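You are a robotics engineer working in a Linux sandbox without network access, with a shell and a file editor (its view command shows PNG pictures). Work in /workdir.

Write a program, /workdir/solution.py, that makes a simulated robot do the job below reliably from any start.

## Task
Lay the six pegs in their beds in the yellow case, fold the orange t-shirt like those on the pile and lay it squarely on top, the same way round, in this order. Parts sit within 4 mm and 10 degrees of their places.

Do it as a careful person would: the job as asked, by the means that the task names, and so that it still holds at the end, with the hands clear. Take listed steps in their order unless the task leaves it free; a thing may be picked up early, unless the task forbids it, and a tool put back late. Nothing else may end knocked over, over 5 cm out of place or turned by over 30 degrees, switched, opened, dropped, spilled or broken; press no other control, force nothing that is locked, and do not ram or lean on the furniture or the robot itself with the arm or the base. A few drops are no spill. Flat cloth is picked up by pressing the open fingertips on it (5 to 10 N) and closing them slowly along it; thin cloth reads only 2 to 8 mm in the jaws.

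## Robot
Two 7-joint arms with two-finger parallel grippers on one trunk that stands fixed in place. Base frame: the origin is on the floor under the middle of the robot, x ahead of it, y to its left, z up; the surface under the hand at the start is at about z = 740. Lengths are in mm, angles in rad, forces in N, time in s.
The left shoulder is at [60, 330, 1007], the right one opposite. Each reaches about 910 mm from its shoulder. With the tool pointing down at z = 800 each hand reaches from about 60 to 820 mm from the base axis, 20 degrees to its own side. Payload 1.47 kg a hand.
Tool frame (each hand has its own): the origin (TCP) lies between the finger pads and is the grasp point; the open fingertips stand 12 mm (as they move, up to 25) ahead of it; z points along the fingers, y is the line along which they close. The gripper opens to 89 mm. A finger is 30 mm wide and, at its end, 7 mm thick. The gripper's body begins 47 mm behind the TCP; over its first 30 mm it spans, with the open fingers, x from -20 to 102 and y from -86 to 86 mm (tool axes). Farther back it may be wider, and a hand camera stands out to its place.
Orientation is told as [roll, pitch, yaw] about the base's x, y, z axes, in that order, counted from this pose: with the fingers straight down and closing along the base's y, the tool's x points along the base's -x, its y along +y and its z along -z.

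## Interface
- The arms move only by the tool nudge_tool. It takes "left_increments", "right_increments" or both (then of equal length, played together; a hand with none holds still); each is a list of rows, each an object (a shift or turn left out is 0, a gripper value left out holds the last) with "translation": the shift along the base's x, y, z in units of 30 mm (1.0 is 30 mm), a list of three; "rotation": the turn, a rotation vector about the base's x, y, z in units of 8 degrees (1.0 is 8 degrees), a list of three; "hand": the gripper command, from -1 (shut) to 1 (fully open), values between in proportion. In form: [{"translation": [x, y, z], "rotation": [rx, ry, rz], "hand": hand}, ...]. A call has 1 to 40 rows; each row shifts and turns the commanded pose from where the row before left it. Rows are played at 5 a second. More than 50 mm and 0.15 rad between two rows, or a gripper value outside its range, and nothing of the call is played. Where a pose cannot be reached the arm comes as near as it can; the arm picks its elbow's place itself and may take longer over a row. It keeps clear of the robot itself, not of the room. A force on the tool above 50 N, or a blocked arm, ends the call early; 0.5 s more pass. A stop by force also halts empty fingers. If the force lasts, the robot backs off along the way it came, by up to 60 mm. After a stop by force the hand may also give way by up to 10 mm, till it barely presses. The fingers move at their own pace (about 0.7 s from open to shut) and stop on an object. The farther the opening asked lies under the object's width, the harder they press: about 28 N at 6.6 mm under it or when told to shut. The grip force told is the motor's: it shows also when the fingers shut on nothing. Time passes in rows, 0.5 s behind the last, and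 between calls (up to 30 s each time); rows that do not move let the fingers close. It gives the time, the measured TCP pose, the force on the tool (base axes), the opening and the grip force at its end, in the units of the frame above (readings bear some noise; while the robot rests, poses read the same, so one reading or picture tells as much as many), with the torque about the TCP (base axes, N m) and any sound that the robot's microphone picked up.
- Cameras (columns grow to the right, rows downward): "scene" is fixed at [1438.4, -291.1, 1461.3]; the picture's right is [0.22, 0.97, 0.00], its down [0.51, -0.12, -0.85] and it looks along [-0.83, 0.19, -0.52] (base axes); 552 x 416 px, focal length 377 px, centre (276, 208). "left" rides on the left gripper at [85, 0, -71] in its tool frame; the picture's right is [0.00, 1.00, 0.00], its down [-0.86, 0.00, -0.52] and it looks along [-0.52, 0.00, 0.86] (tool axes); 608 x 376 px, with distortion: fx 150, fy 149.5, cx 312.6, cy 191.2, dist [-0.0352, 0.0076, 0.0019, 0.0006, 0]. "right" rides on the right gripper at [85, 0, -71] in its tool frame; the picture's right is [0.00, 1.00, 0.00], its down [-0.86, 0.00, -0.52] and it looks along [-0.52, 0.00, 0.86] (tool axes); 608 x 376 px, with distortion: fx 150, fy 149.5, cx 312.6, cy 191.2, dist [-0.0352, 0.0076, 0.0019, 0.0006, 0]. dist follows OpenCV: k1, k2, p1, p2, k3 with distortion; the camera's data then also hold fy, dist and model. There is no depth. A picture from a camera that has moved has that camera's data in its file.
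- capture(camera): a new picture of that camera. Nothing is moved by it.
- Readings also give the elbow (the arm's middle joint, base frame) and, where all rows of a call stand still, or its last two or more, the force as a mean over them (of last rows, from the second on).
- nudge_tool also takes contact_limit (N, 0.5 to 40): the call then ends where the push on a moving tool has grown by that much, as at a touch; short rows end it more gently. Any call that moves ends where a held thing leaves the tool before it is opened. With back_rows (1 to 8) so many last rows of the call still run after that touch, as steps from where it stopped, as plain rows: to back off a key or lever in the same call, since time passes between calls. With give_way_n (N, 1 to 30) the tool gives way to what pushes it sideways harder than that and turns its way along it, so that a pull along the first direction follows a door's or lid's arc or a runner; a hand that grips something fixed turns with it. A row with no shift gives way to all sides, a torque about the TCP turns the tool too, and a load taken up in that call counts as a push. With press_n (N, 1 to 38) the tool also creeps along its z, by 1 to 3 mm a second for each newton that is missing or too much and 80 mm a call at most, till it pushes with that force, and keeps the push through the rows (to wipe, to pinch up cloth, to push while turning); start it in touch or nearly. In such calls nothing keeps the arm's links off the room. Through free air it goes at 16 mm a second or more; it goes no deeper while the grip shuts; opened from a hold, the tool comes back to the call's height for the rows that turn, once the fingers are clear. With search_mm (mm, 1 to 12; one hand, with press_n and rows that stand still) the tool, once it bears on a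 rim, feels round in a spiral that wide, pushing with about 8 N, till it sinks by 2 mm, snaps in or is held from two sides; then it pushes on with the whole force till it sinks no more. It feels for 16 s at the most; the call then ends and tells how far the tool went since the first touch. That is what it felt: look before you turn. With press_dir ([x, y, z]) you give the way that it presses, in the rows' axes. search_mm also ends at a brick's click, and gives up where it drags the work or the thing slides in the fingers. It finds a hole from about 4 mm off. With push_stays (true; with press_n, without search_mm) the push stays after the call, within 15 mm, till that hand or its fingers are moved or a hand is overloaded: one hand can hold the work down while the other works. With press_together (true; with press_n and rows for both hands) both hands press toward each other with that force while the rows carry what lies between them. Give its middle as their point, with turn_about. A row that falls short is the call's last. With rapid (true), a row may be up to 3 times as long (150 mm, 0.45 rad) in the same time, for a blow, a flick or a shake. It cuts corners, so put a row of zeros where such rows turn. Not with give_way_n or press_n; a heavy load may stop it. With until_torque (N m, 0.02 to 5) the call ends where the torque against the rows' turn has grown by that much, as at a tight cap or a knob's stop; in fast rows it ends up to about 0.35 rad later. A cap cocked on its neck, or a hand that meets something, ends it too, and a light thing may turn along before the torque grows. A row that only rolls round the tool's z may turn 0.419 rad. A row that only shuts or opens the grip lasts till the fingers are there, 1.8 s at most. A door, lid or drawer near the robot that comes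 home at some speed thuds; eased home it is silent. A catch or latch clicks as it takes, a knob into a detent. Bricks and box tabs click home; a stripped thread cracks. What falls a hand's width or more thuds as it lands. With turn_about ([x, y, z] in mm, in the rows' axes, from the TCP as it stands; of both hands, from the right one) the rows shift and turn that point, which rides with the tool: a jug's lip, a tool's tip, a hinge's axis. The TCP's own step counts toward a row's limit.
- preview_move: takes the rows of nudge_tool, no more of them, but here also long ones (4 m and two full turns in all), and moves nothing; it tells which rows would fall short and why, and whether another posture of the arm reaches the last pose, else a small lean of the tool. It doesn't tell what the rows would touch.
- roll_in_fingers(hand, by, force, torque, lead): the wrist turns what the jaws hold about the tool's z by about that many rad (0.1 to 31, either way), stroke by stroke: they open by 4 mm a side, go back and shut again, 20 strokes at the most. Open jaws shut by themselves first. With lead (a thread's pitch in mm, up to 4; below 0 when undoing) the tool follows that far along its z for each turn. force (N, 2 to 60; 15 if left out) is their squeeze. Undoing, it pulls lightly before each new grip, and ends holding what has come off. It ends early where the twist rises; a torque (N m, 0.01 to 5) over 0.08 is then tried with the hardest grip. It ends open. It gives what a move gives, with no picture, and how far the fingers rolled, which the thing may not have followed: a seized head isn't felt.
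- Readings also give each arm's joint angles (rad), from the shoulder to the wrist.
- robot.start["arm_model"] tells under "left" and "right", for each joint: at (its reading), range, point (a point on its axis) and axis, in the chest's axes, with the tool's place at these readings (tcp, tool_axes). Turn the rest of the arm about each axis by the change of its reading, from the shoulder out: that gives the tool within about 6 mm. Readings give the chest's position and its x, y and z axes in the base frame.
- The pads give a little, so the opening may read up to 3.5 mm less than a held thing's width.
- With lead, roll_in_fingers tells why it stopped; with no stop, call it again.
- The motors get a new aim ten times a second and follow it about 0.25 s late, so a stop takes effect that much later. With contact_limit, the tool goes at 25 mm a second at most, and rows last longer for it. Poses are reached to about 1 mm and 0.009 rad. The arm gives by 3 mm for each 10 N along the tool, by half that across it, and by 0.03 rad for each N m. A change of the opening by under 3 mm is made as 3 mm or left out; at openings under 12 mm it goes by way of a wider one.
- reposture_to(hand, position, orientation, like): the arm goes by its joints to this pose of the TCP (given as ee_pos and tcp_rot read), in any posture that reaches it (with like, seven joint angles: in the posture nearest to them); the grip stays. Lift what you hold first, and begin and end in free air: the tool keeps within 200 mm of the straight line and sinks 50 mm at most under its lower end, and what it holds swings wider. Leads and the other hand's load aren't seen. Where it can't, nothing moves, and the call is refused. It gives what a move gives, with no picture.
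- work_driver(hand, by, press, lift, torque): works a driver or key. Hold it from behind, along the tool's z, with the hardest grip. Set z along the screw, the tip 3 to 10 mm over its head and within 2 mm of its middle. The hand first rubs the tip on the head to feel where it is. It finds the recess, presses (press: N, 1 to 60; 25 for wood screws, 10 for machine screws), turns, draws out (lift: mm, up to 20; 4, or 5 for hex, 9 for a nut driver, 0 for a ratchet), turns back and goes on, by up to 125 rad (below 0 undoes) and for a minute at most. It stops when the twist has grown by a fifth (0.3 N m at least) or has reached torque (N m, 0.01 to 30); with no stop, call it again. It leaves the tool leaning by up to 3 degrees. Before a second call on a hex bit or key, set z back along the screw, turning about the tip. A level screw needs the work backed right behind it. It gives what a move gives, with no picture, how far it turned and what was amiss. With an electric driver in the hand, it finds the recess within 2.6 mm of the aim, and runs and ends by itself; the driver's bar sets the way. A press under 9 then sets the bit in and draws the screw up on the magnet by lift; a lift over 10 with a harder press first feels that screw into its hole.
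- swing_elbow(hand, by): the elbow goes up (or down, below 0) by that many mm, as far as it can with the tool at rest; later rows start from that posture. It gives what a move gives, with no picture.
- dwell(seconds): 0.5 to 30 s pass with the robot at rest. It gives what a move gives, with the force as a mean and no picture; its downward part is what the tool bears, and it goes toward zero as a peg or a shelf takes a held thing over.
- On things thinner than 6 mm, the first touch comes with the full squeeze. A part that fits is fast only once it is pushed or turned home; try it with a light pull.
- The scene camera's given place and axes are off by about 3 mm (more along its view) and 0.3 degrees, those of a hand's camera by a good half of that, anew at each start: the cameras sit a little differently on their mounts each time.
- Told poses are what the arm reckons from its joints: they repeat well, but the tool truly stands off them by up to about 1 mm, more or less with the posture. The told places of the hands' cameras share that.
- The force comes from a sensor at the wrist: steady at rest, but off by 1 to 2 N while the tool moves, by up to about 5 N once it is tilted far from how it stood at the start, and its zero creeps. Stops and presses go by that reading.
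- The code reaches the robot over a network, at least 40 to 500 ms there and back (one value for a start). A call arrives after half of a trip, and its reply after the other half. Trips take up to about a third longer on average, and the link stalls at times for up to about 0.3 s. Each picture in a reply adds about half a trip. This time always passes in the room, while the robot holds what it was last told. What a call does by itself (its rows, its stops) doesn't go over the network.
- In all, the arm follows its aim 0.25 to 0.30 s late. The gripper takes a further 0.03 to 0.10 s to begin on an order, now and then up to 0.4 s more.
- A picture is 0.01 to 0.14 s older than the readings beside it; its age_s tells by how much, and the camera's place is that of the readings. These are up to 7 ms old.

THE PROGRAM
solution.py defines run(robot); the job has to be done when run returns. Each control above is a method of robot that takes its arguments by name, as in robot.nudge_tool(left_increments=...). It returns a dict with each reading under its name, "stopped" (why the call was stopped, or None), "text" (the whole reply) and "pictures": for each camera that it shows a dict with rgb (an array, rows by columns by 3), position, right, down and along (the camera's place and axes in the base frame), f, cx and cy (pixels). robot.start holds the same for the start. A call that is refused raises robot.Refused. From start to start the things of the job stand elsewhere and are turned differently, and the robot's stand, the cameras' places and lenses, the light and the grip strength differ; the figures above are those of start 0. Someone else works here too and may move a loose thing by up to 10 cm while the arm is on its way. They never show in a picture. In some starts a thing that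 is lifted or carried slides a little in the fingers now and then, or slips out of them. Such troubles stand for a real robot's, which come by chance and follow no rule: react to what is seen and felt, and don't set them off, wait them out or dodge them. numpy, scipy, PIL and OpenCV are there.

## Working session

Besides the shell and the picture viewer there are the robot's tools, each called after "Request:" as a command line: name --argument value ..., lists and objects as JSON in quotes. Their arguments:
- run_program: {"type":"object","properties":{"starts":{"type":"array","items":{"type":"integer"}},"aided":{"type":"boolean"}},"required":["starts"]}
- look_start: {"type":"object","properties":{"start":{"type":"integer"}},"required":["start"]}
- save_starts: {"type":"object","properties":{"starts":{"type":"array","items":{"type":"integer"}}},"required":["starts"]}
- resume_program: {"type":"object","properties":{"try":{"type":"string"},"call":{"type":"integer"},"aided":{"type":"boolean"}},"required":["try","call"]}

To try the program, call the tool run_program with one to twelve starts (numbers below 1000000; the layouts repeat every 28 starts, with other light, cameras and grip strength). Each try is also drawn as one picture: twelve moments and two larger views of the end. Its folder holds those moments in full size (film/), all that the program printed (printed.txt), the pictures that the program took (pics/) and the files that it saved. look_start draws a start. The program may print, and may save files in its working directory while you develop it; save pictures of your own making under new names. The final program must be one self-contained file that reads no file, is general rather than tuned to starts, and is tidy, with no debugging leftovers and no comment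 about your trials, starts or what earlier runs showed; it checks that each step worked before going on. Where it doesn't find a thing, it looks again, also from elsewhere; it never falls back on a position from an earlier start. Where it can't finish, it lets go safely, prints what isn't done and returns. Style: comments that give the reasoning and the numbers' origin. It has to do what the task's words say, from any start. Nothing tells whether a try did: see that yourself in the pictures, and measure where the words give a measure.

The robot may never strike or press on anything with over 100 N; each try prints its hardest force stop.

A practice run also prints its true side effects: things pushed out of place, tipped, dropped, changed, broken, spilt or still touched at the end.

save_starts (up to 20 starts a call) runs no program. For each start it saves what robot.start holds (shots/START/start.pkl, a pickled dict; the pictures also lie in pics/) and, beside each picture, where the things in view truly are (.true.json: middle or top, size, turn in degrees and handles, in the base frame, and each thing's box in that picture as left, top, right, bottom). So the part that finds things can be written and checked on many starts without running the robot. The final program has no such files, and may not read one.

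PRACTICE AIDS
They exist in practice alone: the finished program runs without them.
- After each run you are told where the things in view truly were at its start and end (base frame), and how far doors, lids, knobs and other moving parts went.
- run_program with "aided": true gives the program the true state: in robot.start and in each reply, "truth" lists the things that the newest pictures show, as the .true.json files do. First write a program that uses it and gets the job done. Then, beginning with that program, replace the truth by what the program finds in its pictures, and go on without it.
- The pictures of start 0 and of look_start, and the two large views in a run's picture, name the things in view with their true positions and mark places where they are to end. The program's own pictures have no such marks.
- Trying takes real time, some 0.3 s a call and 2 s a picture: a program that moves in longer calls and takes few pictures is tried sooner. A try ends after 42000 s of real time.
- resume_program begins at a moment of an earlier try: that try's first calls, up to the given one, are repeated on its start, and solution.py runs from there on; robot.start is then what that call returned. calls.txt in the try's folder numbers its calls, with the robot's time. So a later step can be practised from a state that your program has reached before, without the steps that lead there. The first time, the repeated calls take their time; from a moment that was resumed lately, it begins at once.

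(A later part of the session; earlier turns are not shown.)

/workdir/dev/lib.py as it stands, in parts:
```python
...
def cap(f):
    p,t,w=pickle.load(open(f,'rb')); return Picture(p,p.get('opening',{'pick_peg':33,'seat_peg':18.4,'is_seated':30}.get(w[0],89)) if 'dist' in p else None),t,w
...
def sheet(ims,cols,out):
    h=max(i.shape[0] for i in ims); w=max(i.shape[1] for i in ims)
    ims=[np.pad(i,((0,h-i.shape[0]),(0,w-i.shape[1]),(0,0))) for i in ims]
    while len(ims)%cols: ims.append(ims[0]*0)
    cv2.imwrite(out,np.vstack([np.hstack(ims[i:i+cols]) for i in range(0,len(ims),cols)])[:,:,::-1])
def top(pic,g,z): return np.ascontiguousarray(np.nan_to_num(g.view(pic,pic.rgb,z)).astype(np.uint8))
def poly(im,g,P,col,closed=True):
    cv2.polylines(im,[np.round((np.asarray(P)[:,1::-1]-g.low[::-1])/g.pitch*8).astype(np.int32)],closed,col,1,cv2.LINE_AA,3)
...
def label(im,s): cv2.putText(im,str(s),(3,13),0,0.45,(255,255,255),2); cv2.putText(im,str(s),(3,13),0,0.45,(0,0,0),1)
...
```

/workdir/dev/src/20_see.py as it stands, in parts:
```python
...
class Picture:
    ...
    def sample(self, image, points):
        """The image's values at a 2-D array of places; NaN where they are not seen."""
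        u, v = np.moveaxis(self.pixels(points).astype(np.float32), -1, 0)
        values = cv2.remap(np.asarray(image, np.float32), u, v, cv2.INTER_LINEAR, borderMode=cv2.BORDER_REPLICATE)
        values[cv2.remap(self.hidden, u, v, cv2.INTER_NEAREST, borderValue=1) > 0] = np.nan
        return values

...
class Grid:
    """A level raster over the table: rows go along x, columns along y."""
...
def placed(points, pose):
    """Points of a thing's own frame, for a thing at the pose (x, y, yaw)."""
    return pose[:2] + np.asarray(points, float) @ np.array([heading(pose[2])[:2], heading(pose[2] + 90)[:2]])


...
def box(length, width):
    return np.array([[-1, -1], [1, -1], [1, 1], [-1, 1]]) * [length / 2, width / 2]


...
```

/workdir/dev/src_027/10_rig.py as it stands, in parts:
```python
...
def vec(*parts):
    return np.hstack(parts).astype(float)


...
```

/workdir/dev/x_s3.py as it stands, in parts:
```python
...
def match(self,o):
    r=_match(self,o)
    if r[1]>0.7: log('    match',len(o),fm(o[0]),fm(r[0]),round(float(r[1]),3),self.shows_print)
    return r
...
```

Request:
run_program --starts '[0,1,4,8,12,17,19,24,2,10,26,6]' --aided true

```text
start 0: the program ran to its end; ended at 370 s after 155 calls; force stops 0; side effects: none; picture: runs/029_start0/film.png
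truly, at the start (base frame, mm): yellow peg case middle [520.0, 137.0, 747.0], turned -125.0 degrees; blue storm peg middle [683.0, 114.0, 752.0], turned 89.0 degrees; blue storm peg middle [694.0, 208.0, 752.0], turned 76.0 degrees; blue storm peg middle [727.0, 109.0, 752.0], turned -93.0 degrees; blue storm peg middle [738.0, 203.0, 752.0], turned -103.0 degrees; blue storm peg middle [771.0, 104.0, 752.0], turned 87.0 degrees; blue storm peg middle [782.0, 198.0, 752.0], turned 78.0 degrees; orange t-shirt middle [427.0, -547.0, 778.0], its own corners (two of the hem, then the upper outer ends) [[522.0, -512.0, 747.0], [430.0, -512.0, 745.0], [356.0, -477.0, 748.0], [464.0, -641.0, 745.0]], the middle of its top edge [334.0, -591.0, 755.0], 23% lying open; laundry soap bar middle [530.0, 640.0, 875.0], turned -160.0 degrees; kitchen scale middle [760.0, 720.0, 869.0], turned 0.0 degrees
truly, at the end (base frame, mm): yellow peg case middle [520.0, 137.0, 747.0], turned -125.0 degrees; blue storm peg middle [683.0, 114.0, 752.0], turned 89.0 degrees; blue storm peg middle [694.0, 208.0, 752.0], turned 76.0 degrees; blue storm peg middle [727.0, 109.0, 752.0], turned -93.0 degrees; blue storm peg middle [738.0, 203.0, 752.0], turned -103.0 degrees; blue storm peg middle [771.0, 104.0, 752.0], turned 87.0 degrees; blue storm peg middle [782.0, 198.0, 752.0], turned 78.0 degrees; orange t-shirt middle [621.0, -245.0, 750.0], its own corners (two of the hem, then the upper outer ends) [[511.0, -209.0, 746.0], [694.0, -24.0, 749.0], [459.0, -156.0, 741.0], [665.0, -425.0, 756.0]], the middle of its top edge [614.0, -335.0, 742.0], 46% lying open; folded blue t-shirt middle [704.0, -592.0, 776.0], turned 88.0 degrees; folded green t-shirt middle [701.0, -588.0, 756.0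], turned 86.0 degrees; t-shirt pile board middle [700.0, -589.0, 743.0], turned 87.0 degrees; peg tray middle [732.0, 156.0, 746.0], turned 83.0 degrees; folded blue shorts middle [689.0, 35.0, 599.0], turned 91.0 degrees; folded grey shorts middle [686.0, 38.0, 584.0], turned 89.0 degrees; shorts pile board middle [685.0, 35.0, 573.0], turned 90.0 degrees; yellow block crayon middle [740.0, -529.0, 582.0], turned 94.0 degrees

start 1: the program ran to its end; ended at 239 s after 108 calls; force stops 0; side effects: none; picture: runs/029_start1/film.png
truly, at the start (base frame, mm): yellow peg case middle [515.0, 281.0, 747.0], turned -174.0 degrees; blue storm peg middle [682.0, 315.0, 752.0], turned 86.0 degrees; blue storm peg middle [699.0, 408.0, 752.0], turned 73.0 degrees; blue storm peg middle [725.0, 307.0, 752.0], turned -96.0 degrees; blue storm peg middle [742.0, 400.0, 752.0], turned -106.0 degrees; blue storm peg middle [768.0, 299.0, 752.0], turned 84.0 degrees; blue storm peg middle [785.0, 392.0, 752.0], turned 75.0 degrees; orange t-shirt middle [431.0, -350.0, 778.0], its own corners (two of the hem, then the upper outer ends) [[528.0, -318.0, 747.0], [436.0, -314.0, 745.0], [363.0, -277.0, 748.0], [466.0, -445.0, 745.0]], the middle of its top edge [337.0, -390.0, 755.0], 23% lying open; laundry soap bar middle [530.0, 840.0, 875.0], turned -160.0 degrees
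truly, at the end (base frame, mm): yellow peg case middle [515.0, 281.0, 747.0], turned -174.0 degrees; blue storm peg middle [682.0, 315.0, 752.0], turned 86.0 degrees; blue storm peg middle [699.0, 408.0, 752.0], turned 73.0 degrees; blue storm peg middle [725.0, 307.0, 752.0], turned -96.0 degrees; blue storm peg middle [742.0, 400.0, 752.0], turned -106.0 degrees; blue storm peg middle [768.0, 299.0, 752.0], turned 84.0 degrees; blue storm peg middle [785.0, 392.0, 752.0], turned 75.0 degrees; orange t-shirt middle [607.0, -32.0, 746.0], its own corners (two of the hem, then the upper outer ends) [[615.0, 17.0, 742.0], [684.0, 203.0, 748.0], [414.0, 81.0, 753.0], [696.0, -198.0, 741.0]], the middle of its top edge [481.0, -146.0, 742.0], 77% lying open; small white clothes basket middle [431.0, -389.0, 785.0], turned 90.0 degrees; folded blue t-shirt middle [702.0, -378.0, 776.0], turned 94.0 degrees; folded green t-shirt middle [697.0, -376.0, 756.0], turned 93.0 degrees; t-shirt pile board middle [697.0, -376.0, 743.0], turned 94.0 degrees; peg tray middle [733.0, 354.0, 746.0], turned 80.0 degrees
truly, parts that move: blue mailer front wall turns from 90 (shut) to 0 (open) degrees: 0 at the start, 0 to 0 on the way, 0 at the end; blue mailer right front ear turns from 90 (shut) to 0 (open) degrees: -0 at the start, -0 to -0 on the way, -0 at the end
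Trying again: the fingers did not catch the cloth
Trying again: the fingers did not catch the cloth
Trying again: the fingers did not catch the cloth
Trying again: the fingers did not catch the cloth
Trying again: the fingers did not catch the cloth

start 4: the program ran to its end; ended at 411 s after 187 calls; force stops 0; side effects: none; picture: runs/029_start4/film.png
truly, at the start (base frame, mm): yellow peg case middle [468.0, 246.0, 747.0], turned -112.0 degrees; blue storm peg middle [631.0, 227.0, 752.0], turned 96.0 degrees; blue storm peg middle [630.0, 322.0, 752.0], turned 83.0 degrees; blue storm peg middle [675.0, 228.0, 752.0], turned -86.0 degrees; blue storm peg middle [674.0, 322.0, 752.0], turned -96.0 degrees; blue storm peg middle [719.0, 228.0, 752.0], turned 94.0 degrees; blue storm peg middle [718.0, 322.0, 752.0], turned 85.0 degrees; orange t-shirt middle [373.0, -443.0, 778.0], its own corners (two of the hem, then the upper outer ends) [[472.0, -419.0, 747.0], [380.0, -408.0, 745.0], [310.0, -366.0, 748.0], [400.0, -541.0, 745.0]], the middle of its top edge [276.0, -476.0, 755.0], 23% lying open; small white clothes basket middle [371.0, -453.0, 785.0], turned 86.0 degrees
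truly, at the end (base frame, mm): yellow peg case middle [468.0, 246.0, 747.0], turned -112.0 degrees; blue storm peg middle [631.0, 227.0, 752.0], turned 96.0 degrees; blue storm peg middle [630.0, 322.0, 752.0], turned 83.0 degrees; blue storm peg middle [675.0, 228.0, 752.0], turned -86.0 degrees; blue storm peg middle [674.0, 322.0, 752.0], turned -96.0 degrees; blue storm peg middle [719.0, 228.0, 752.0], turned 94.0 degrees; blue storm peg middle [718.0, 322.0, 752.0], turned 85.0 degrees; orange t-shirt middle [674.0, -484.0, 799.0], its own corners (two of the hem, then the upper outer ends) [[602.0, -542.0, 796.0], [606.0, -454.0, 796.0], [644.0, -469.0, 791.0], [630.0, -486.0, 791.0]], the middle of its top edge [574.0, -475.0, 788.0], 29% lying open; small white clothes basket middle [379.0, -449.0, 785.0], turned 90.0 degrees; folded green t-shirt middle [650.0, -480.0, 756.0], turned 87.0 degrees; folded blue t-shirt middle [677.0, -485.0, 776.0], turned 88.0 degrees; t-shirt pile board middle [649.0, -481.0, 743.0], turned 88.0 degrees; peg tray middle [675.0, 275.0, 746.0], turned 90.0 degrees
truly, parts that move: blue mailer front wall turns from 90 (shut) to 0 (open) degrees: 0 at the start, 0 to 0 on the way, 0 at the end; blue mailer right front ear turns from 90 (shut) to 0 (open) degrees: -0 at the start, -0 to -0 on the way, -0 at the end; blue mailer left front ear turns from 90 (shut) to 0 (open) degrees: -0 at the start, -0 to -0 on the way, -0 at the end

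start 8: the program ran to its end; ended at 463 s after 184 calls; force stops 0; side effects: none; picture: runs/029_start8/film.png
truly, at the start (base frame, mm): yellow peg case middle [588.0, 186.0, 747.0], turned 94.0 degrees; blue storm peg middle [720.0, 229.0, 752.0], turned 89.0 degrees; blue storm peg middle [732.0, 323.0, 752.0], turned 76.0 degrees; blue storm peg middle [764.0, 223.0, 752.0], turned -93.0 degrees; blue storm peg middle [776.0, 317.0, 752.0], turned -103.0 degrees; blue storm peg middle [808.0, 218.0, 752.0], turned 87.0 degrees; blue storm peg middle [820.0, 311.0, 752.0], turned 78.0 degrees; orange t-shirt middle [471.0, -420.0, 778.0], its own corners (two of the hem, then the upper outer ends) [[568.0, -391.0, 747.0], [476.0, -385.0, 745.0], [404.0, -346.0, 748.0], [502.0, -516.0, 745.0]], the middle of its top edge [375.0, -458.0, 755.0], 23% lying open; laundry soap bar middle [580.0, 740.0, 875.0], turned -160.0 degrees; small white clothes basket middle [469.0, -431.0, 785.0], turned 88.0 degrees
truly, at the end (base frame, mm): yellow peg case middle [588.0, 186.0, 747.0], turned 94.0 degrees; blue storm peg middle [720.0, 229.0, 752.0], turned 89.0 degrees; blue storm peg middle [732.0, 323.0, 752.0], turned 76.0 degrees; blue storm peg middle [764.0, 223.0, 752.0], turned -93.0 degrees; blue storm peg middle [776.0, 317.0, 752.0], turned -103.0 degrees; blue storm peg middle [808.0, 218.0, 752.0], turned 87.0 degrees; blue storm peg middle [820.0, 311.0, 752.0], turned 78.0 degrees; orange t-shirt middle [752.0, -492.0, 799.0], its own corners (two of the hem, then the upper outer ends) [[682.0, -562.0, 796.0], [683.0, -426.0, 798.0], [721.0, -445.0, 792.0], [732.0, -520.0, 794.0]], the middle of its top edge [657.0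, -494.0, 774.0], 31% lying open; small white clothes basket middle [472.0, -425.0, 785.0], turned 90.0 degrees; folded green t-shirt middle [738.0, -486.0, 756.0], turned 87.0 degrees; folded blue t-shirt middle [762.0, -492.0, 776.0], turned 88.0 degrees; t-shirt pile board middle [737.0, -490.0, 743.0], turned 89.0 degrees; peg tray middle [770.0, 270.0, 746.0], turned 83.0 degrees

start 12: the program ran to its end; ended at 425 s after 183 calls; force stops 0; side effects: none; picture: runs/029_start12/film.png
truly, at the start (base frame, mm): yellow peg case middle [489.0, 119.0, 747.0], turned 140.0 degrees; blue storm peg middle [695.0, 100.0, 752.0], turned 99.0 degrees; blue storm peg middle [691.0, 194.0, 752.0], turned 86.0 degrees; blue storm peg middle [739.0, 102.0, 752.0], turned -83.0 degrees; blue storm peg middle [735.0, 196.0, 752.0], turned -93.0 degrees; blue storm peg middle [783.0, 104.0, 752.0], turned 97.0 degrees; blue storm peg middle [779.0, 198.0, 752.0], turned 88.0 degrees; orange t-shirt middle [420.0, -550.0, 778.0], its own corners (two of the hem, then the upper outer ends) [[518.0, -523.0, 747.0], [426.0, -515.0, 745.0], [355.0, -475.0, 748.0], [449.0, -647.0, 745.0]], the middle of its top edge [324.0, -586.0, 755.0], 23% lying open; laundry soap bar middle [530.0, 640.0, 875.0], turned -160.0 degrees; kitchen scale middle [760.0, 720.0, 869.0], turned 0.0 degrees; kitchen scale tare button middle [815.0, 634.0, 879.0], slid to -0.0 (shut 0.0, open 2.0); small white clothes basket middle [418.0, -561.0, 785.0], turned 87.0 degrees
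truly, at the end (base frame, mm): yellow peg case middle [489.0, 119.0, 747.0], turned 140.0 degrees; blue storm peg middle [695.0, 100.0, 752.0], turned 99.0 degrees; blue storm peg middle [691.0, 194.0, 752.0], turned 86.0 degrees; blue storm peg middle [739.0, 102.0, 752.0], turned -83.0 degrees; blue storm peg middle [735.0, 196.0, 752.0], turned -93.0 degrees; blue storm peg middle [783.0, 104.0, 752.0], turned 97.0 degrees; blue storm peg middle [779.0, 198.0, 752.0], turned 88.0 degrees; orange t-shirt middle [709.0, -579.0, 801.0], its own corners (two of the hem, then the upper outer ends) [[638.0, -626.0, 799.0], [648.0, -530.0, 799.0], [703.0, -533.0, 798.0], [688.0, -595.0, 807.0]], the middle of its top edge [647.0, -567.0, 788.0], 27% lying open; small white clothes basket middle [432.0, -559.0, 785.0], turned 90.0 degrees; folded blue t-shirt middle [696.0, -575.0, 776.0], turned 87.0 degrees; folded green t-shirt middle [693.0, -570.0, 756.0], turned 86.0 degrees; t-shirt pile board middle [692.0, -571.0, 743.0], turned 87.0 degrees; peg tray middle [737.0, 149.0, 746.0], turned 93.0 degrees
truly, parts that move: kitchen scale tare button slides from 0 (shut) to 2 (open) mm: -0 at the start, -0 to -0 on the way, -0 at the end; blue mailer right front ear turns from 90 (shut) to 0 (open) degrees: -0 at the start, -0 to -0 on the way, -0 at the end; blue mailer front wall turns from 90 (shut) to 0 (open) degrees: 0 at the start, 0 to 0 on the way, 0 at the end; blue mailer left front ear turns from 90 (shut) to 0 (open) degrees: -0 at the start, -0 to -0 on the way, -0 at the end

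start 17: the program ran to its end; ended at 424 s after 171 calls; force stops 0; side effects: none; picture: runs/029_start17/film.png
truly, at the start (base frame, mm): yellow peg case middle [531.0, 293.0, 747.0], turned -19.0 degrees; blue storm peg middle [722.0, 209.0, 752.0], turned 97.0 degrees; blue storm peg middle [721.0, 303.0, 752.0], turned 84.0 degrees; blue storm peg middle [766.0, 209.0, 752.0], turned -85.0 degrees; blue storm peg middle [765.0, 303.0, 752.0], turned -95.0 degrees; blue storm peg middle [810.0, 209.0, 752.0], turned 95.0 degrees; blue storm peg middle [809.0, 304.0, 752.0], turned 86.0 degrees; orange t-shirt middle [481.0, -450.0, 778.0], its own corners (two of the hem, then the upper outer ends) [[578.0, -418.0, 747.0], [486.0, -414.0, 745.0], [413.0, -377.0, 748.0], [516.0, -545.0, 745.0]], the middle of its top edge [387.0, -490.0, 755.0], 23% lying open; peg tray middle [765.0, 256.0, 746.0], turned 91.0 degrees; small white clothes basket middle [480.0, -460.0, 785.0], turned 90.0 degrees
truly, at the end (base frame, mm): yellow peg case middle [531.0, 293.0, 747.0], turned -19.0 degrees; blue storm peg middle [722.0, 209.0, 752.0], turned 97.0 degrees; blue storm peg middle [721.0, 303.0, 752.0], turned 84.0 degrees; blue storm peg middle [766.0, 209.0, 752.0], turned -85.0 degrees; blue storm peg middle [765.0, 303.0, 752.0], turned -95.0 degrees; blue storm peg middle [810.0, 209.0, 752.0], turned 95.0 degrees; blue storm peg middle [809.0, 304.0, 752.0], turned 86.0 degrees; orange t-shirt middle [786.0, -449.0, 798.0], its own corners (two of the hem, then the upper outer ends) [[704.0, -497.0, 796.0], [715.0, -411.0, 794.0], [756.0, -403.0, 796.0], [766.0, -480.0, 800.0]], the middle of its top edge [694.0, -441.0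, 788.0], 30% lying open; small white clothes basket middle [480.0, -460.0, 785.0], turned 90.0 degrees; folded blue t-shirt middle [758.0, -447.0, 776.0], turned 89.0 degrees; folded green t-shirt middle [754.0, -442.0, 756.0], turned 88.0 degrees; t-shirt pile board middle [753.0, -443.0, 743.0], turned 89.0 degrees; peg tray middle [765.0, 256.0, 746.0], turned 91.0 degrees

start 19: the program ran to its end; ended at 290 s after 115 calls; force stops 0; side effects: none; picture: runs/029_start19/film.png
truly, at the start (base frame, mm): yellow peg case middle [521.0, 264.0, 747.0], turned -79.0 degrees; blue storm peg middle [684.0, 248.0, 752.0], turned 86.0 degrees; blue storm peg middle [699.0, 341.0, 752.0], turned 73.0 degrees; blue storm peg middle [727.0, 241.0, 752.0], turned -96.0 degrees; blue storm peg middle [743.0, 334.0, 752.0], turned -106.0 degrees; blue storm peg middle [770.0, 234.0, 752.0], turned 84.0 degrees; blue storm peg middle [786.0, 327.0, 752.0], turned 75.0 degrees; orange t-shirt middle [421.0, -385.0, 778.0], its own corners (two of the hem, then the upper outer ends) [[519.0, -361.0, 747.0], [428.0, -351.0, 745.0], [358.0, -308.0, 748.0], [448.0, -483.0, 745.0]], the middle of its top edge [324.0, -419.0, 755.0], 23% lying open; small white clothes basket middle [418.0, -396.0, 785.0], turned 86.0 degrees
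truly, at the end (base frame, mm): yellow peg case middle [521.0, 264.0, 747.0], turned -79.0 degrees; blue storm peg middle [684.0, 248.0, 752.0], turned 86.0 degrees; blue storm peg middle [699.0, 341.0, 752.0], turned 73.0 degrees; blue storm peg middle [727.0, 241.0, 752.0], turned -96.0 degrees; blue storm peg middle [743.0, 334.0, 752.0], turned -106.0 degrees; blue storm peg middle [770.0, 234.0, 752.0], turned 84.0 degrees; blue storm peg middle [786.0, 327.0, 752.0], turned 75.0 degrees; orange t-shirt middle [575.0, -67.0, 747.0], its own corners (two of the hem, then the upper outer ends) [[451.0, 94.0, 742.0], [664.0, 149.0, 745.0], [512.0, -110.0, 765.0], [432.0, -171.0, 741.0]], the middle of its top edge [646.0, -244.0, 742.0], 67% lying open; peg tray middle [735.0, 287.0, 746.0], turned 80.0 degrees; folded blue t-shirt middle [701.0, -420.0, 776.0], turned 94.0 degrees; folded green t-shirt middle [697.0, -418.0, 756.0], turned 93.0 degrees; t-shirt pile board middle [696.0, -418.0, 743.0], turned 93.0 degrees; small white clothes basket middle [421.0, -436.0, 785.0], turned 88.0 degrees

start 24: the program ran to its end; ended at 438 s after 183 calls; force stops 0; side effects: none; picture: runs/029_start24/film.png
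truly, at the start (base frame, mm): yellow peg case middle [509.0, 132.0, 747.0], turned 78.0 degrees; blue storm peg middle [675.0, 120.0, 752.0], turned 98.0 degrees; blue storm peg middle [672.0, 214.0, 752.0], turned 85.0 degrees; blue storm peg middle [719.0, 121.0, 752.0], turned -84.0 degrees; blue storm peg middle [716.0, 215.0, 752.0], turned -94.0 degrees; blue storm peg middle [763.0, 123.0, 752.0], turned 96.0 degrees; blue storm peg middle [760.0, 217.0, 752.0], turned 87.0 degrees; orange t-shirt middle [432.0, -549.0, 778.0], its own corners (two of the hem, then the upper outer ends) [[528.0, -518.0, 747.0], [436.0, -514.0, 745.0], [363.0, -477.0, 748.0], [466.0, -645.0, 745.0]], the middle of its top edge [337.0, -590.0, 755.0], 23% lying open; laundry soap bar middle [530.0, 640.0, 875.0], turned -160.0 degrees; kitchen scale middle [760.0, 720.0, 869.0], turned 0.0 degrees; kitchen scale tare button middle [815.0, 634.0, 879.0], slid to -0.0 (shut 0.0, open 2.0)
truly, at the end (base frame, mm): yellow peg case middle [509.0, 132.0, 747.0], turned 78.0 degrees; blue storm peg middle [675.0, 120.0, 752.0], turned 98.0 degrees; blue storm peg middle [672.0, 214.0, 752.0], turned 85.0 degrees; blue storm peg middle [719.0, 121.0, 752.0], turned -84.0 degrees; blue storm peg middle [716.0, 215.0, 752.0], turned -94.0 degrees; blue storm peg middle [763.0, 123.0, 752.0], turned 96.0 degrees; blue storm peg middle [760.0, 217.0, 752.0], turned 87.0 degrees; orange t-shirt middle [703.0, -594.0, 798.0], its own corners (two of the hem, then the upper outer ends) [[646.0, -640.0, 801.0], [639.0, -552.0, 796.0], [653.0, -562.0, 798.0], [656.0, -603.0, 793.0]], the middle of its top edge [605.0, -599.0, 785.0], 30% lying open; small white clothes basket middle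 [430.0, -557.0, 785.0], turned 90.0 degrees; folded green t-shirt middle [680.0, -593.0, 756.0], turned 89.0 degrees; folded blue t-shirt middle [706.0, -597.0, 776.0], turned 91.0 degrees; t-shirt pile board middle [680.0, -594.0, 743.0], turned 90.0 degrees; peg tray middle [717.0, 168.0, 746.0], turned 92.0 degrees
truly, parts that move: kitchen scale tare button slides from 0 (shut) to 2 (open) mm: -0 at the start, -0 to -0 on the way, -0 at the end; blue mailer front wall turns from 90 (shut) to 0 (open) degrees: 0 at the start, 0 to 0 on the way, 0 at the end; blue mailer right front ear turns from 90 (shut) to 0 (open) degrees: -0 at the start, -0 to -0 on the way, -0 at the end

start 2: the program ran to its end; ended at 443 s after 185 calls; force stops 0; side effects: none; picture: runs/029_start2/film.png
truly, at the start (base frame, mm): yellow peg case middle [512.0, 258.0, 747.0], turned -103.0 degrees; blue storm peg middle [692.0, 268.0, 752.0], turned 92.0 degrees; blue storm peg middle [699.0, 362.0, 752.0], turned 79.0 degrees; blue storm peg middle [735.0, 265.0, 752.0], turned -90.0 degrees; blue storm peg middle [742.0, 359.0, 752.0], turned -100.0 degrees; blue storm peg middle [779.0, 262.0, 752.0], turned 90.0 degrees; blue storm peg middle [786.0, 356.0, 752.0], turned 81.0 degrees; orange t-shirt middle [430.0, -408.0, 778.0], its own corners (two of the hem, then the upper outer ends) [[527.0, -378.0, 747.0], [435.0, -373.0, 745.0], [363.0, -334.0, 748.0], [462.0, -504.0, 745.0]], the middle of its top edge [334.0, -446.0, 755.0], 23% lying open; laundry soap bar middle [530.0, 790.0, 875.0], turned -160.0 degrees; small white clothes basket middle [428.0, -419.0, 785.0], turned 89.0 degrees
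truly, at the end (base frame, mm): yellow peg case middle [512.0, 258.0, 747.0], turned -103.0 degrees; blue storm peg middle [692.0, 268.0, 752.0], turned 92.0 degrees; blue storm peg middle [699.0, 362.0, 752.0], turned 79.0 degrees; blue storm peg middle [735.0, 265.0, 752.0], turned -90.0 degrees; blue storm peg middle [742.0, 359.0, 752.0], turned -100.0 degrees; blue storm peg middle [779.0, 262.0, 752.0], turned 90.0 degrees; blue storm peg middle [786.0, 356.0, 752.0], turned 81.0 degrees; orange t-shirt middle [715.0, -399.0, 799.0], its own corners (two of the hem, then the upper outer ends) [[658.0, -462.0, 795.0], [638.0, -351.0, 796.0], [677.0, -355.0, 796.0], [685.0, -445.0, 791.0]], the middle of its top edge [609.0, -400.0, 788.0], 32% lying open; small white clothes basket middle [429.0, -412.0, 785.0], turned 90.0 degrees; folded blue t-shirt middle [706.0, -409.0, 776.0], turned 95.0 degrees; folded green t-shirt middle [702.0, -407.0, 756.0], turned 93.0 degrees; t-shirt pile board middle [701.0, -406.0, 743.0], turned 94.0 degrees; peg tray middle [739.0, 312.0, 746.0], turned 86.0 degrees
truly, parts that move: blue mailer front wall turns from 90 (shut) to 0 (open) degrees: 0 at the start, 0 to 0 on the way, 0 at the end; blue mailer right front ear turns from 90 (shut) to 0 (open) degrees: -0 at the start, -0 to -0 on the way, -0 at the end; blue mailer left front ear turns from 90 (shut) to 0 (open) degrees: -0 at the start, -0 to -0 on the way, -0 at the end

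start 10: the program ran to its end; ended at 488 s after 212 calls; force stops 0; side effects: none; picture: runs/029_start10/film.png
truly, at the start (base frame, mm): yellow peg case middle [507.0, 335.0, 747.0], turned -68.0 degrees; blue storm peg middle [676.0, 259.0, 752.0], turned 105.0 degrees; blue storm peg middle [662.0, 352.0, 752.0], turned 92.0 degrees; blue storm peg middle [719.0, 265.0, 752.0], turned -77.0 degrees; blue storm peg middle [705.0, 358.0, 752.0], turned -87.0 degrees; blue storm peg middle [763.0, 272.0, 752.0], turned 103.0 degrees; blue storm peg middle [749.0, 365.0, 752.0], turned 94.0 degrees; orange t-shirt middle [421.0, -401.0, 778.0], its own corners (two of the hem, then the upper outer ends) [[517.0, -368.0, 747.0], [425.0, -365.0, 745.0], [352.0, -330.0, 748.0], [457.0, -495.0, 745.0]], the middle of its top edge [328.0, -443.0, 755.0], 23% lying open; peg tray middle [712.0, 312.0, 746.0], turned 99.0 degrees
truly, at the end (base frame, mm): yellow peg case middle [507.0, 335.0, 747.0], turned -68.0 degrees; blue storm peg middle [676.0, 259.0, 752.0], turned 105.0 degrees; blue storm peg middle [662.0, 352.0, 752.0], turned 92.0 degrees; blue storm peg middle [719.0, 265.0, 752.0], turned -77.0 degrees; blue storm peg middle [705.0, 358.0, 752.0], turned -87.0 degrees; blue storm peg middle [763.0, 272.0, 752.0], turned 103.0 degrees; blue storm peg middle [749.0, 365.0, 752.0], turned 94.0 degrees; orange t-shirt middle [709.0, -440.0, 801.0], its own corners (two of the hem, then the upper outer ends) [[647.0, -474.0, 805.0], [640.0, -395.0, 799.0], [719.0, -371.0, 797.0], [668.0, -475.0, 802.0]], the middle of its top edge [631.0, -426.0, 788.0], 27% lying open; small white clothes basket middle [412.0, -407.0,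 785.0], turned 90.0 degrees; folded blue t-shirt middle [696.0, -436.0, 776.0], turned 89.0 degrees; folded green t-shirt middle [692.0, -432.0, 756.0], turned 88.0 degrees; t-shirt pile board middle [691.0, -434.0, 743.0], turned 89.0 degrees; peg tray middle [712.0, 312.0, 746.0], turned 99.0 degrees

start 26: the program ran to its end; ended at 418 s after 185 calls; force stops 0; side effects: none; picture: runs/029_start26/film.png
truly, at the start (base frame, mm): yellow peg case middle [473.0, 308.0, 747.0], turned -122.0 degrees; blue storm peg middle [641.0, 328.0, 752.0], turned 96.0 degrees; blue storm peg middle [641.0, 422.0, 752.0], turned 83.0 degrees; blue storm peg middle [685.0, 328.0, 752.0], turned -86.0 degrees; blue storm peg middle [685.0, 422.0, 752.0], turned -96.0 degrees; blue storm peg middle [729.0, 328.0, 752.0], turned 94.0 degrees; blue storm peg middle [729.0, 422.0, 752.0], turned 85.0 degrees; orange t-shirt middle [382.0, -354.0, 778.0], its own corners (two of the hem, then the upper outer ends) [[479.0, -322.0, 747.0], [387.0, -318.0, 745.0], [314.0, -281.0, 748.0], [417.0, -449.0, 745.0]], the middle of its top edge [288.0, -394.0, 755.0], 23% lying open; small white clothes basket middle [381.0, -364.0, 785.0], turned 90.0 degrees
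truly, at the end (base frame, mm): yellow peg case middle [473.0, 308.0, 747.0], turned -122.0 degrees; blue storm peg middle [641.0, 328.0, 752.0], turned 96.0 degrees; blue storm peg middle [641.0, 422.0, 752.0], turned 83.0 degrees; blue storm peg middle [685.0, 328.0, 752.0], turned -86.0 degrees; blue storm peg middle [685.0, 422.0, 752.0], turned -96.0 degrees; blue storm peg middle [729.0, 328.0, 752.0], turned 94.0 degrees; blue storm peg middle [729.0, 422.0, 752.0], turned 85.0 degrees; orange t-shirt middle [674.0, -404.0, 800.0], its own corners (two of the hem, then the upper outer ends) [[638.0, -442.0, 798.0], [624.0, -379.0, 800.0], [630.0, -387.0, 794.0], [645.0, -456.0, 800.0]], the middle of its top edge [576.0, -391.0, 788.0], 31% lying open; small white clothes basket middle [379.0, -359.0, 785.0], turned 90.0 degrees; folded blue t-shirt middle [651.0, -405.0, 776.0], turned 87.0 degrees; folded green t-shirt middle [648.0, -400.0, 756.0], turned 86.0 degrees; t-shirt pile board middle [647.0, -401.0, 743.0], turned 87.0 degrees; peg tray middle [685.0, 375.0, 746.0], turned 90.0 degrees
truly, parts that move: blue mailer right front ear turns from 90 (shut) to 0 (open) degrees: -0 at the start, -0 to -0 on the way, -0 at the end; blue mailer front wall turns from 90 (shut) to 0 (open) degrees: 0 at the start, 0 to 0 on the way, 0 at the end

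start 6: the program ran to its end; ended at 485 s after 201 calls; force stops 0; side effects: none; picture: runs/029_start6/film.png
truly, at the start (base frame, mm): yellow peg case middle [507.0, 258.0, 747.0], turned 43.0 degrees; blue storm peg middle [683.0, 277.0, 752.0], turned 91.0 degrees; blue storm peg middle [690.0, 371.0, 752.0], turned 78.0 degrees; blue storm peg middle [726.0, 274.0, 752.0], turned -91.0 degrees; blue storm peg middle [734.0, 367.0, 752.0], turned -101.0 degrees; blue storm peg middle [770.0, 270.0, 752.0], turned 89.0 degrees; blue storm peg middle [778.0, 364.0, 752.0], turned 80.0 degrees; orange t-shirt middle [431.0, -400.0, 778.0], its own corners (two of the hem, then the upper outer ends) [[528.0, -368.0, 747.0], [436.0, -364.0, 745.0], [363.0, -327.0, 748.0], [466.0, -495.0, 745.0]], the middle of its top edge [337.0, -440.0, 755.0], 23% lying open; laundry soap bar middle [530.0, 790.0, 875.0], turned -160.0 degrees
truly, at the end (base frame, mm): yellow peg case middle [507.0, 258.0, 747.0], turned 43.0 degrees; blue storm peg middle [683.0, 277.0, 752.0], turned 91.0 degrees; blue storm peg middle [690.0, 371.0, 752.0], turned 78.0 degrees; blue storm peg middle [726.0, 274.0, 752.0], turned -91.0 degrees; blue storm peg middle [734.0, 367.0, 752.0], turned -101.0 degrees; blue storm peg middle [770.0, 270.0, 752.0], turned 89.0 degrees; blue storm peg middle [778.0, 364.0, 752.0], turned 80.0 degrees; orange t-shirt middle [696.0, -423.0, 802.0], its own corners (two of the hem, then the upper outer ends) [[624.0, -467.0, 797.0], [633.0, -363.0, 796.0], [664.0, -372.0, 794.0], [685.0, -477.0, 802.0]], the middle of its top edge [595.0, -430.0, 788.0], 29% lying open; small white clothes basket middle [429.0, -406.0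, 785.0], turned 90.0 degrees; folded blue t-shirt middle [688.0, -423.0, 776.0], turned 90.0 degrees; folded green t-shirt middle [684.0, -418.0, 756.0], turned 88.0 degrees; t-shirt pile board middle [684.0, -420.0, 743.0], turned 89.0 degrees; peg tray middle [730.0, 320.0, 746.0], turned 85.0 degrees
truly, parts that move: blue mailer front wall turns from 90 (shut) to 0 (open) degrees: 0 at the start, 0 to 0 on the way, 0 at the end; blue mailer right front ear turns from 90 (shut) to 0 (open) degrees: -0 at the start, -0 to -0 on the way, -0 at the end; blue mailer left front ear turns from 90 (shut) to 0 (open) degrees: -0 at the start, -0 to -0 on the way, -0 at the end
```

```bash
cd /workdir; for s in 4 8 24 2 17 26 6 12 10; do echo == $s; grep -hE "package|RESULT|   half|Trace|Setback" runs/029_start$s/log.txt | sed -E "s/'name': '[a-z -]*', //g; s/'own_corners.*'neck'/'neck'/; s/\.0//g; s/'size.*//" | cut -c1-330; done
cat > dev/ends.py <<'EOF'
"""ends.py RUN OUT starts... : package on the table, scene while down, top view and side view on the pile"""
exec(open('/workdir/dev/lib.py').read())
import re
run,out=sys.argv[1:3]; ims=[]
for s in sys.argv[3:]:
    log=open(f'runs/{run}_start{s}/log.txt').read().split('\n')
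    k=[i for i,l in enumerate(log) if 'RESULT' in l]
    if not k: continue
    k=k[-1]; caps=[(i,int(l[1:].split()[0]),l.split()[2]) for i,l in enumerate(log) if re.match(r'#\d+ cap',l)]
    C=lambda n:cap(f'runs/{run}_start{s}/cap_{n:03d}.pkl')
    kp=[i for i,l in enumerate(log) if l.startswith('   package')][-1]
    c=vec(eval(log[kp].split('package')[1].split(']')[0]+']'))[:2]
    p,t,w=C([n for i,n,_ in caps if i<kp][-1]); g=Grid(c-130,c+130,1); im=np.ascontiguousarray(top(p,g,754)[::-1,::-1]); label(im,s+' '+log[kp].split(']')[-1]); ims.append(im)
    p,t,w=C([n for i,n,_ in caps if i<k][-1])
    blue=eval('{'+log[k].split('} {')[1]); c=vec(blue['centre'][:2])
    g=Grid(c-130,c+130,1); im=top(p,g,800); poly(im,g,placed(box(199,180),vec(c,blue['yaw']-90)),(0,255,0)); ims.append(np.ascontiguousarray(im[::-1,::-1]))
    p,t,w=C([n for i,n,_ in caps if i>k][0])
    a,z=np.meshgrid(np.arange(-130,130,1.),np.arange(880,720,-160/260)); P=np.dstack([c[0]+a,np.full(a.shape,c[1]-70),z])
    ims.append(np.ascontiguousarray(np.nan_to_num(p.sample(p.rgb,P)).astype(np.uint8)))
sheet(ims,6,out)
EOF
python3 dev/ends.py 029 tmp/a.png 17 26 4 24 6 8 2 12 10
```

```text
== 4
   half [[359.6, -115.1, -1.8], [190.9, 169.1]]
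   package [359.8, -115.1, -1.5] [191, 171] E2l
   RESULT laid [12.5, -2.6, 3.4] [194, 174] {'centre': [673, -59, 799], 'corners': [[591, -149, 802], [764, -140, 804], [759, 30, 798], [569, 14, 800]], 'top_z': 821, 'neck': [572, -53, 788]} {'centre': [675, -60, 776], 
== 8
   half [[449.1, -118.4, -0.6], [194.7, 181.7]]
   package [448.9, -118.6, -0.8] [195, 182] E3l
   RESULT laid [6.8, 1, 2.1] [187, 199] {'centre': [758, -57, 800], 'corners': [[687, -169, 793], [854, -136, 804], [845, 18, 805], [663, 36, 797]], 'top_z': 827, 'neck': [663, -56, 776]} {'centre': [768, -62, 776], 
== 24
   half [[384.7, -219.8, -1.1], [175.1, 180.5]]
   package [385.1, -219.8, -1.5] [176, 180] E2l
   RESULT laid [12.7, 0.4, -0.6] [192, 188] {'centre': [708, -151, 798], 'corners': [[616, -246, 801], [800, -232, 804], [803, -66, 792], [607, -72, 798]], 'top_z': 818, 'neck': [610, -155, 785]} {'centre': [711, -154, 776], 
== 2
   half [[407.2, -49, 1.5], [193.3, 184.4]]
   package [407.3, -49.5, 1.2] [194, 184] E3l
   RESULT laid [-0.3, 7.4, -0.9] [200, 191] {'centre': [712, -51, 800], 'corners': [[630, -148, 793], [799, -136, 813], [794, 31, 801], [620, 48, 793]], 'top_z': 826, 'neck': [606, -44, 788]} {'centre': [703, -59, 776], 
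== 17
   half [[463, -68.5, -0.5], [188.7, 178.3]]
   package [463.5, -68, -0.8] [187, 177] E2h
   RESULT laid [22.4, -2.1, -1.1] [183, 194] {'centre': [784, -59, 799], 'corners': [[869, -145, 795], [874, 21, 791], [699, 41, 805], [704, -158, 799]], 'top_z': 821, 'neck': [696, -49, 790]} {'centre': [754, -58, 776], 
== 26
   half [[338.1, -30.4, 0.2], [201.8, 178]]
   package [338.4, -30.2, 0.6] [201, 178] E2h
   RESULT laid [15, 1.4, -2.6] [193, 188] {'centre': [676, -56, 800], 'corners': [[587, -148, 801], [765, -145, 807], [766, 34, 802], [579, 41, 793]], 'top_z': 824, 'neck': [577, -46, 788]} {'centre': [652, -60, 776], 
== 6
   half [[407.1, -59.3, -3], [189.8, 176.2]]
   package [407.2, -59.3, -3.4] [191, 176] E3h
   RESULT laid [-1.9, -2.8, -0.4] [196, 190] {'centre': [704, -59, 802], 'corners': [[632, -159, 791], [796, -136, 797], [782, 15, 807], [612, 36, 798]], 'top_z': 830, 'neck': [603, -68, 788]} {'centre': [696, -59, 776], 
== 12
   half [[402, -196.9, 0.4], [193.4, 176]]
   package [402.9, -196.1, 0.2] [192, 174] E1
   RESULT laid [12.7, -7.4, -2] [175, 179] {'centre': [712, -136, 801], 'corners': [[636, -225, 798], [794, -225, 805], [801, -53, 802], [623, -53, 797]], 'top_z': 822, 'neck': [649, -128, 788]} {'centre': [699, -132, 776], 
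== 10
   half [[403, -51.7, -2.3], [185.4, 175.9]]
   package [402.2, -52, -2.5] [187, 177] E1
   RESULT laid [12.3, -7.4, -3.4] [178, 180] {'centre': [710, -62, 801], 'corners': [[785, -159, 797], [801, 13, 798], [625, 18, 799], [624, -147, 801]], 'top_z': 828, 'neck': [632, -51, 788]} {'centre': [697, -59, 776], 
```

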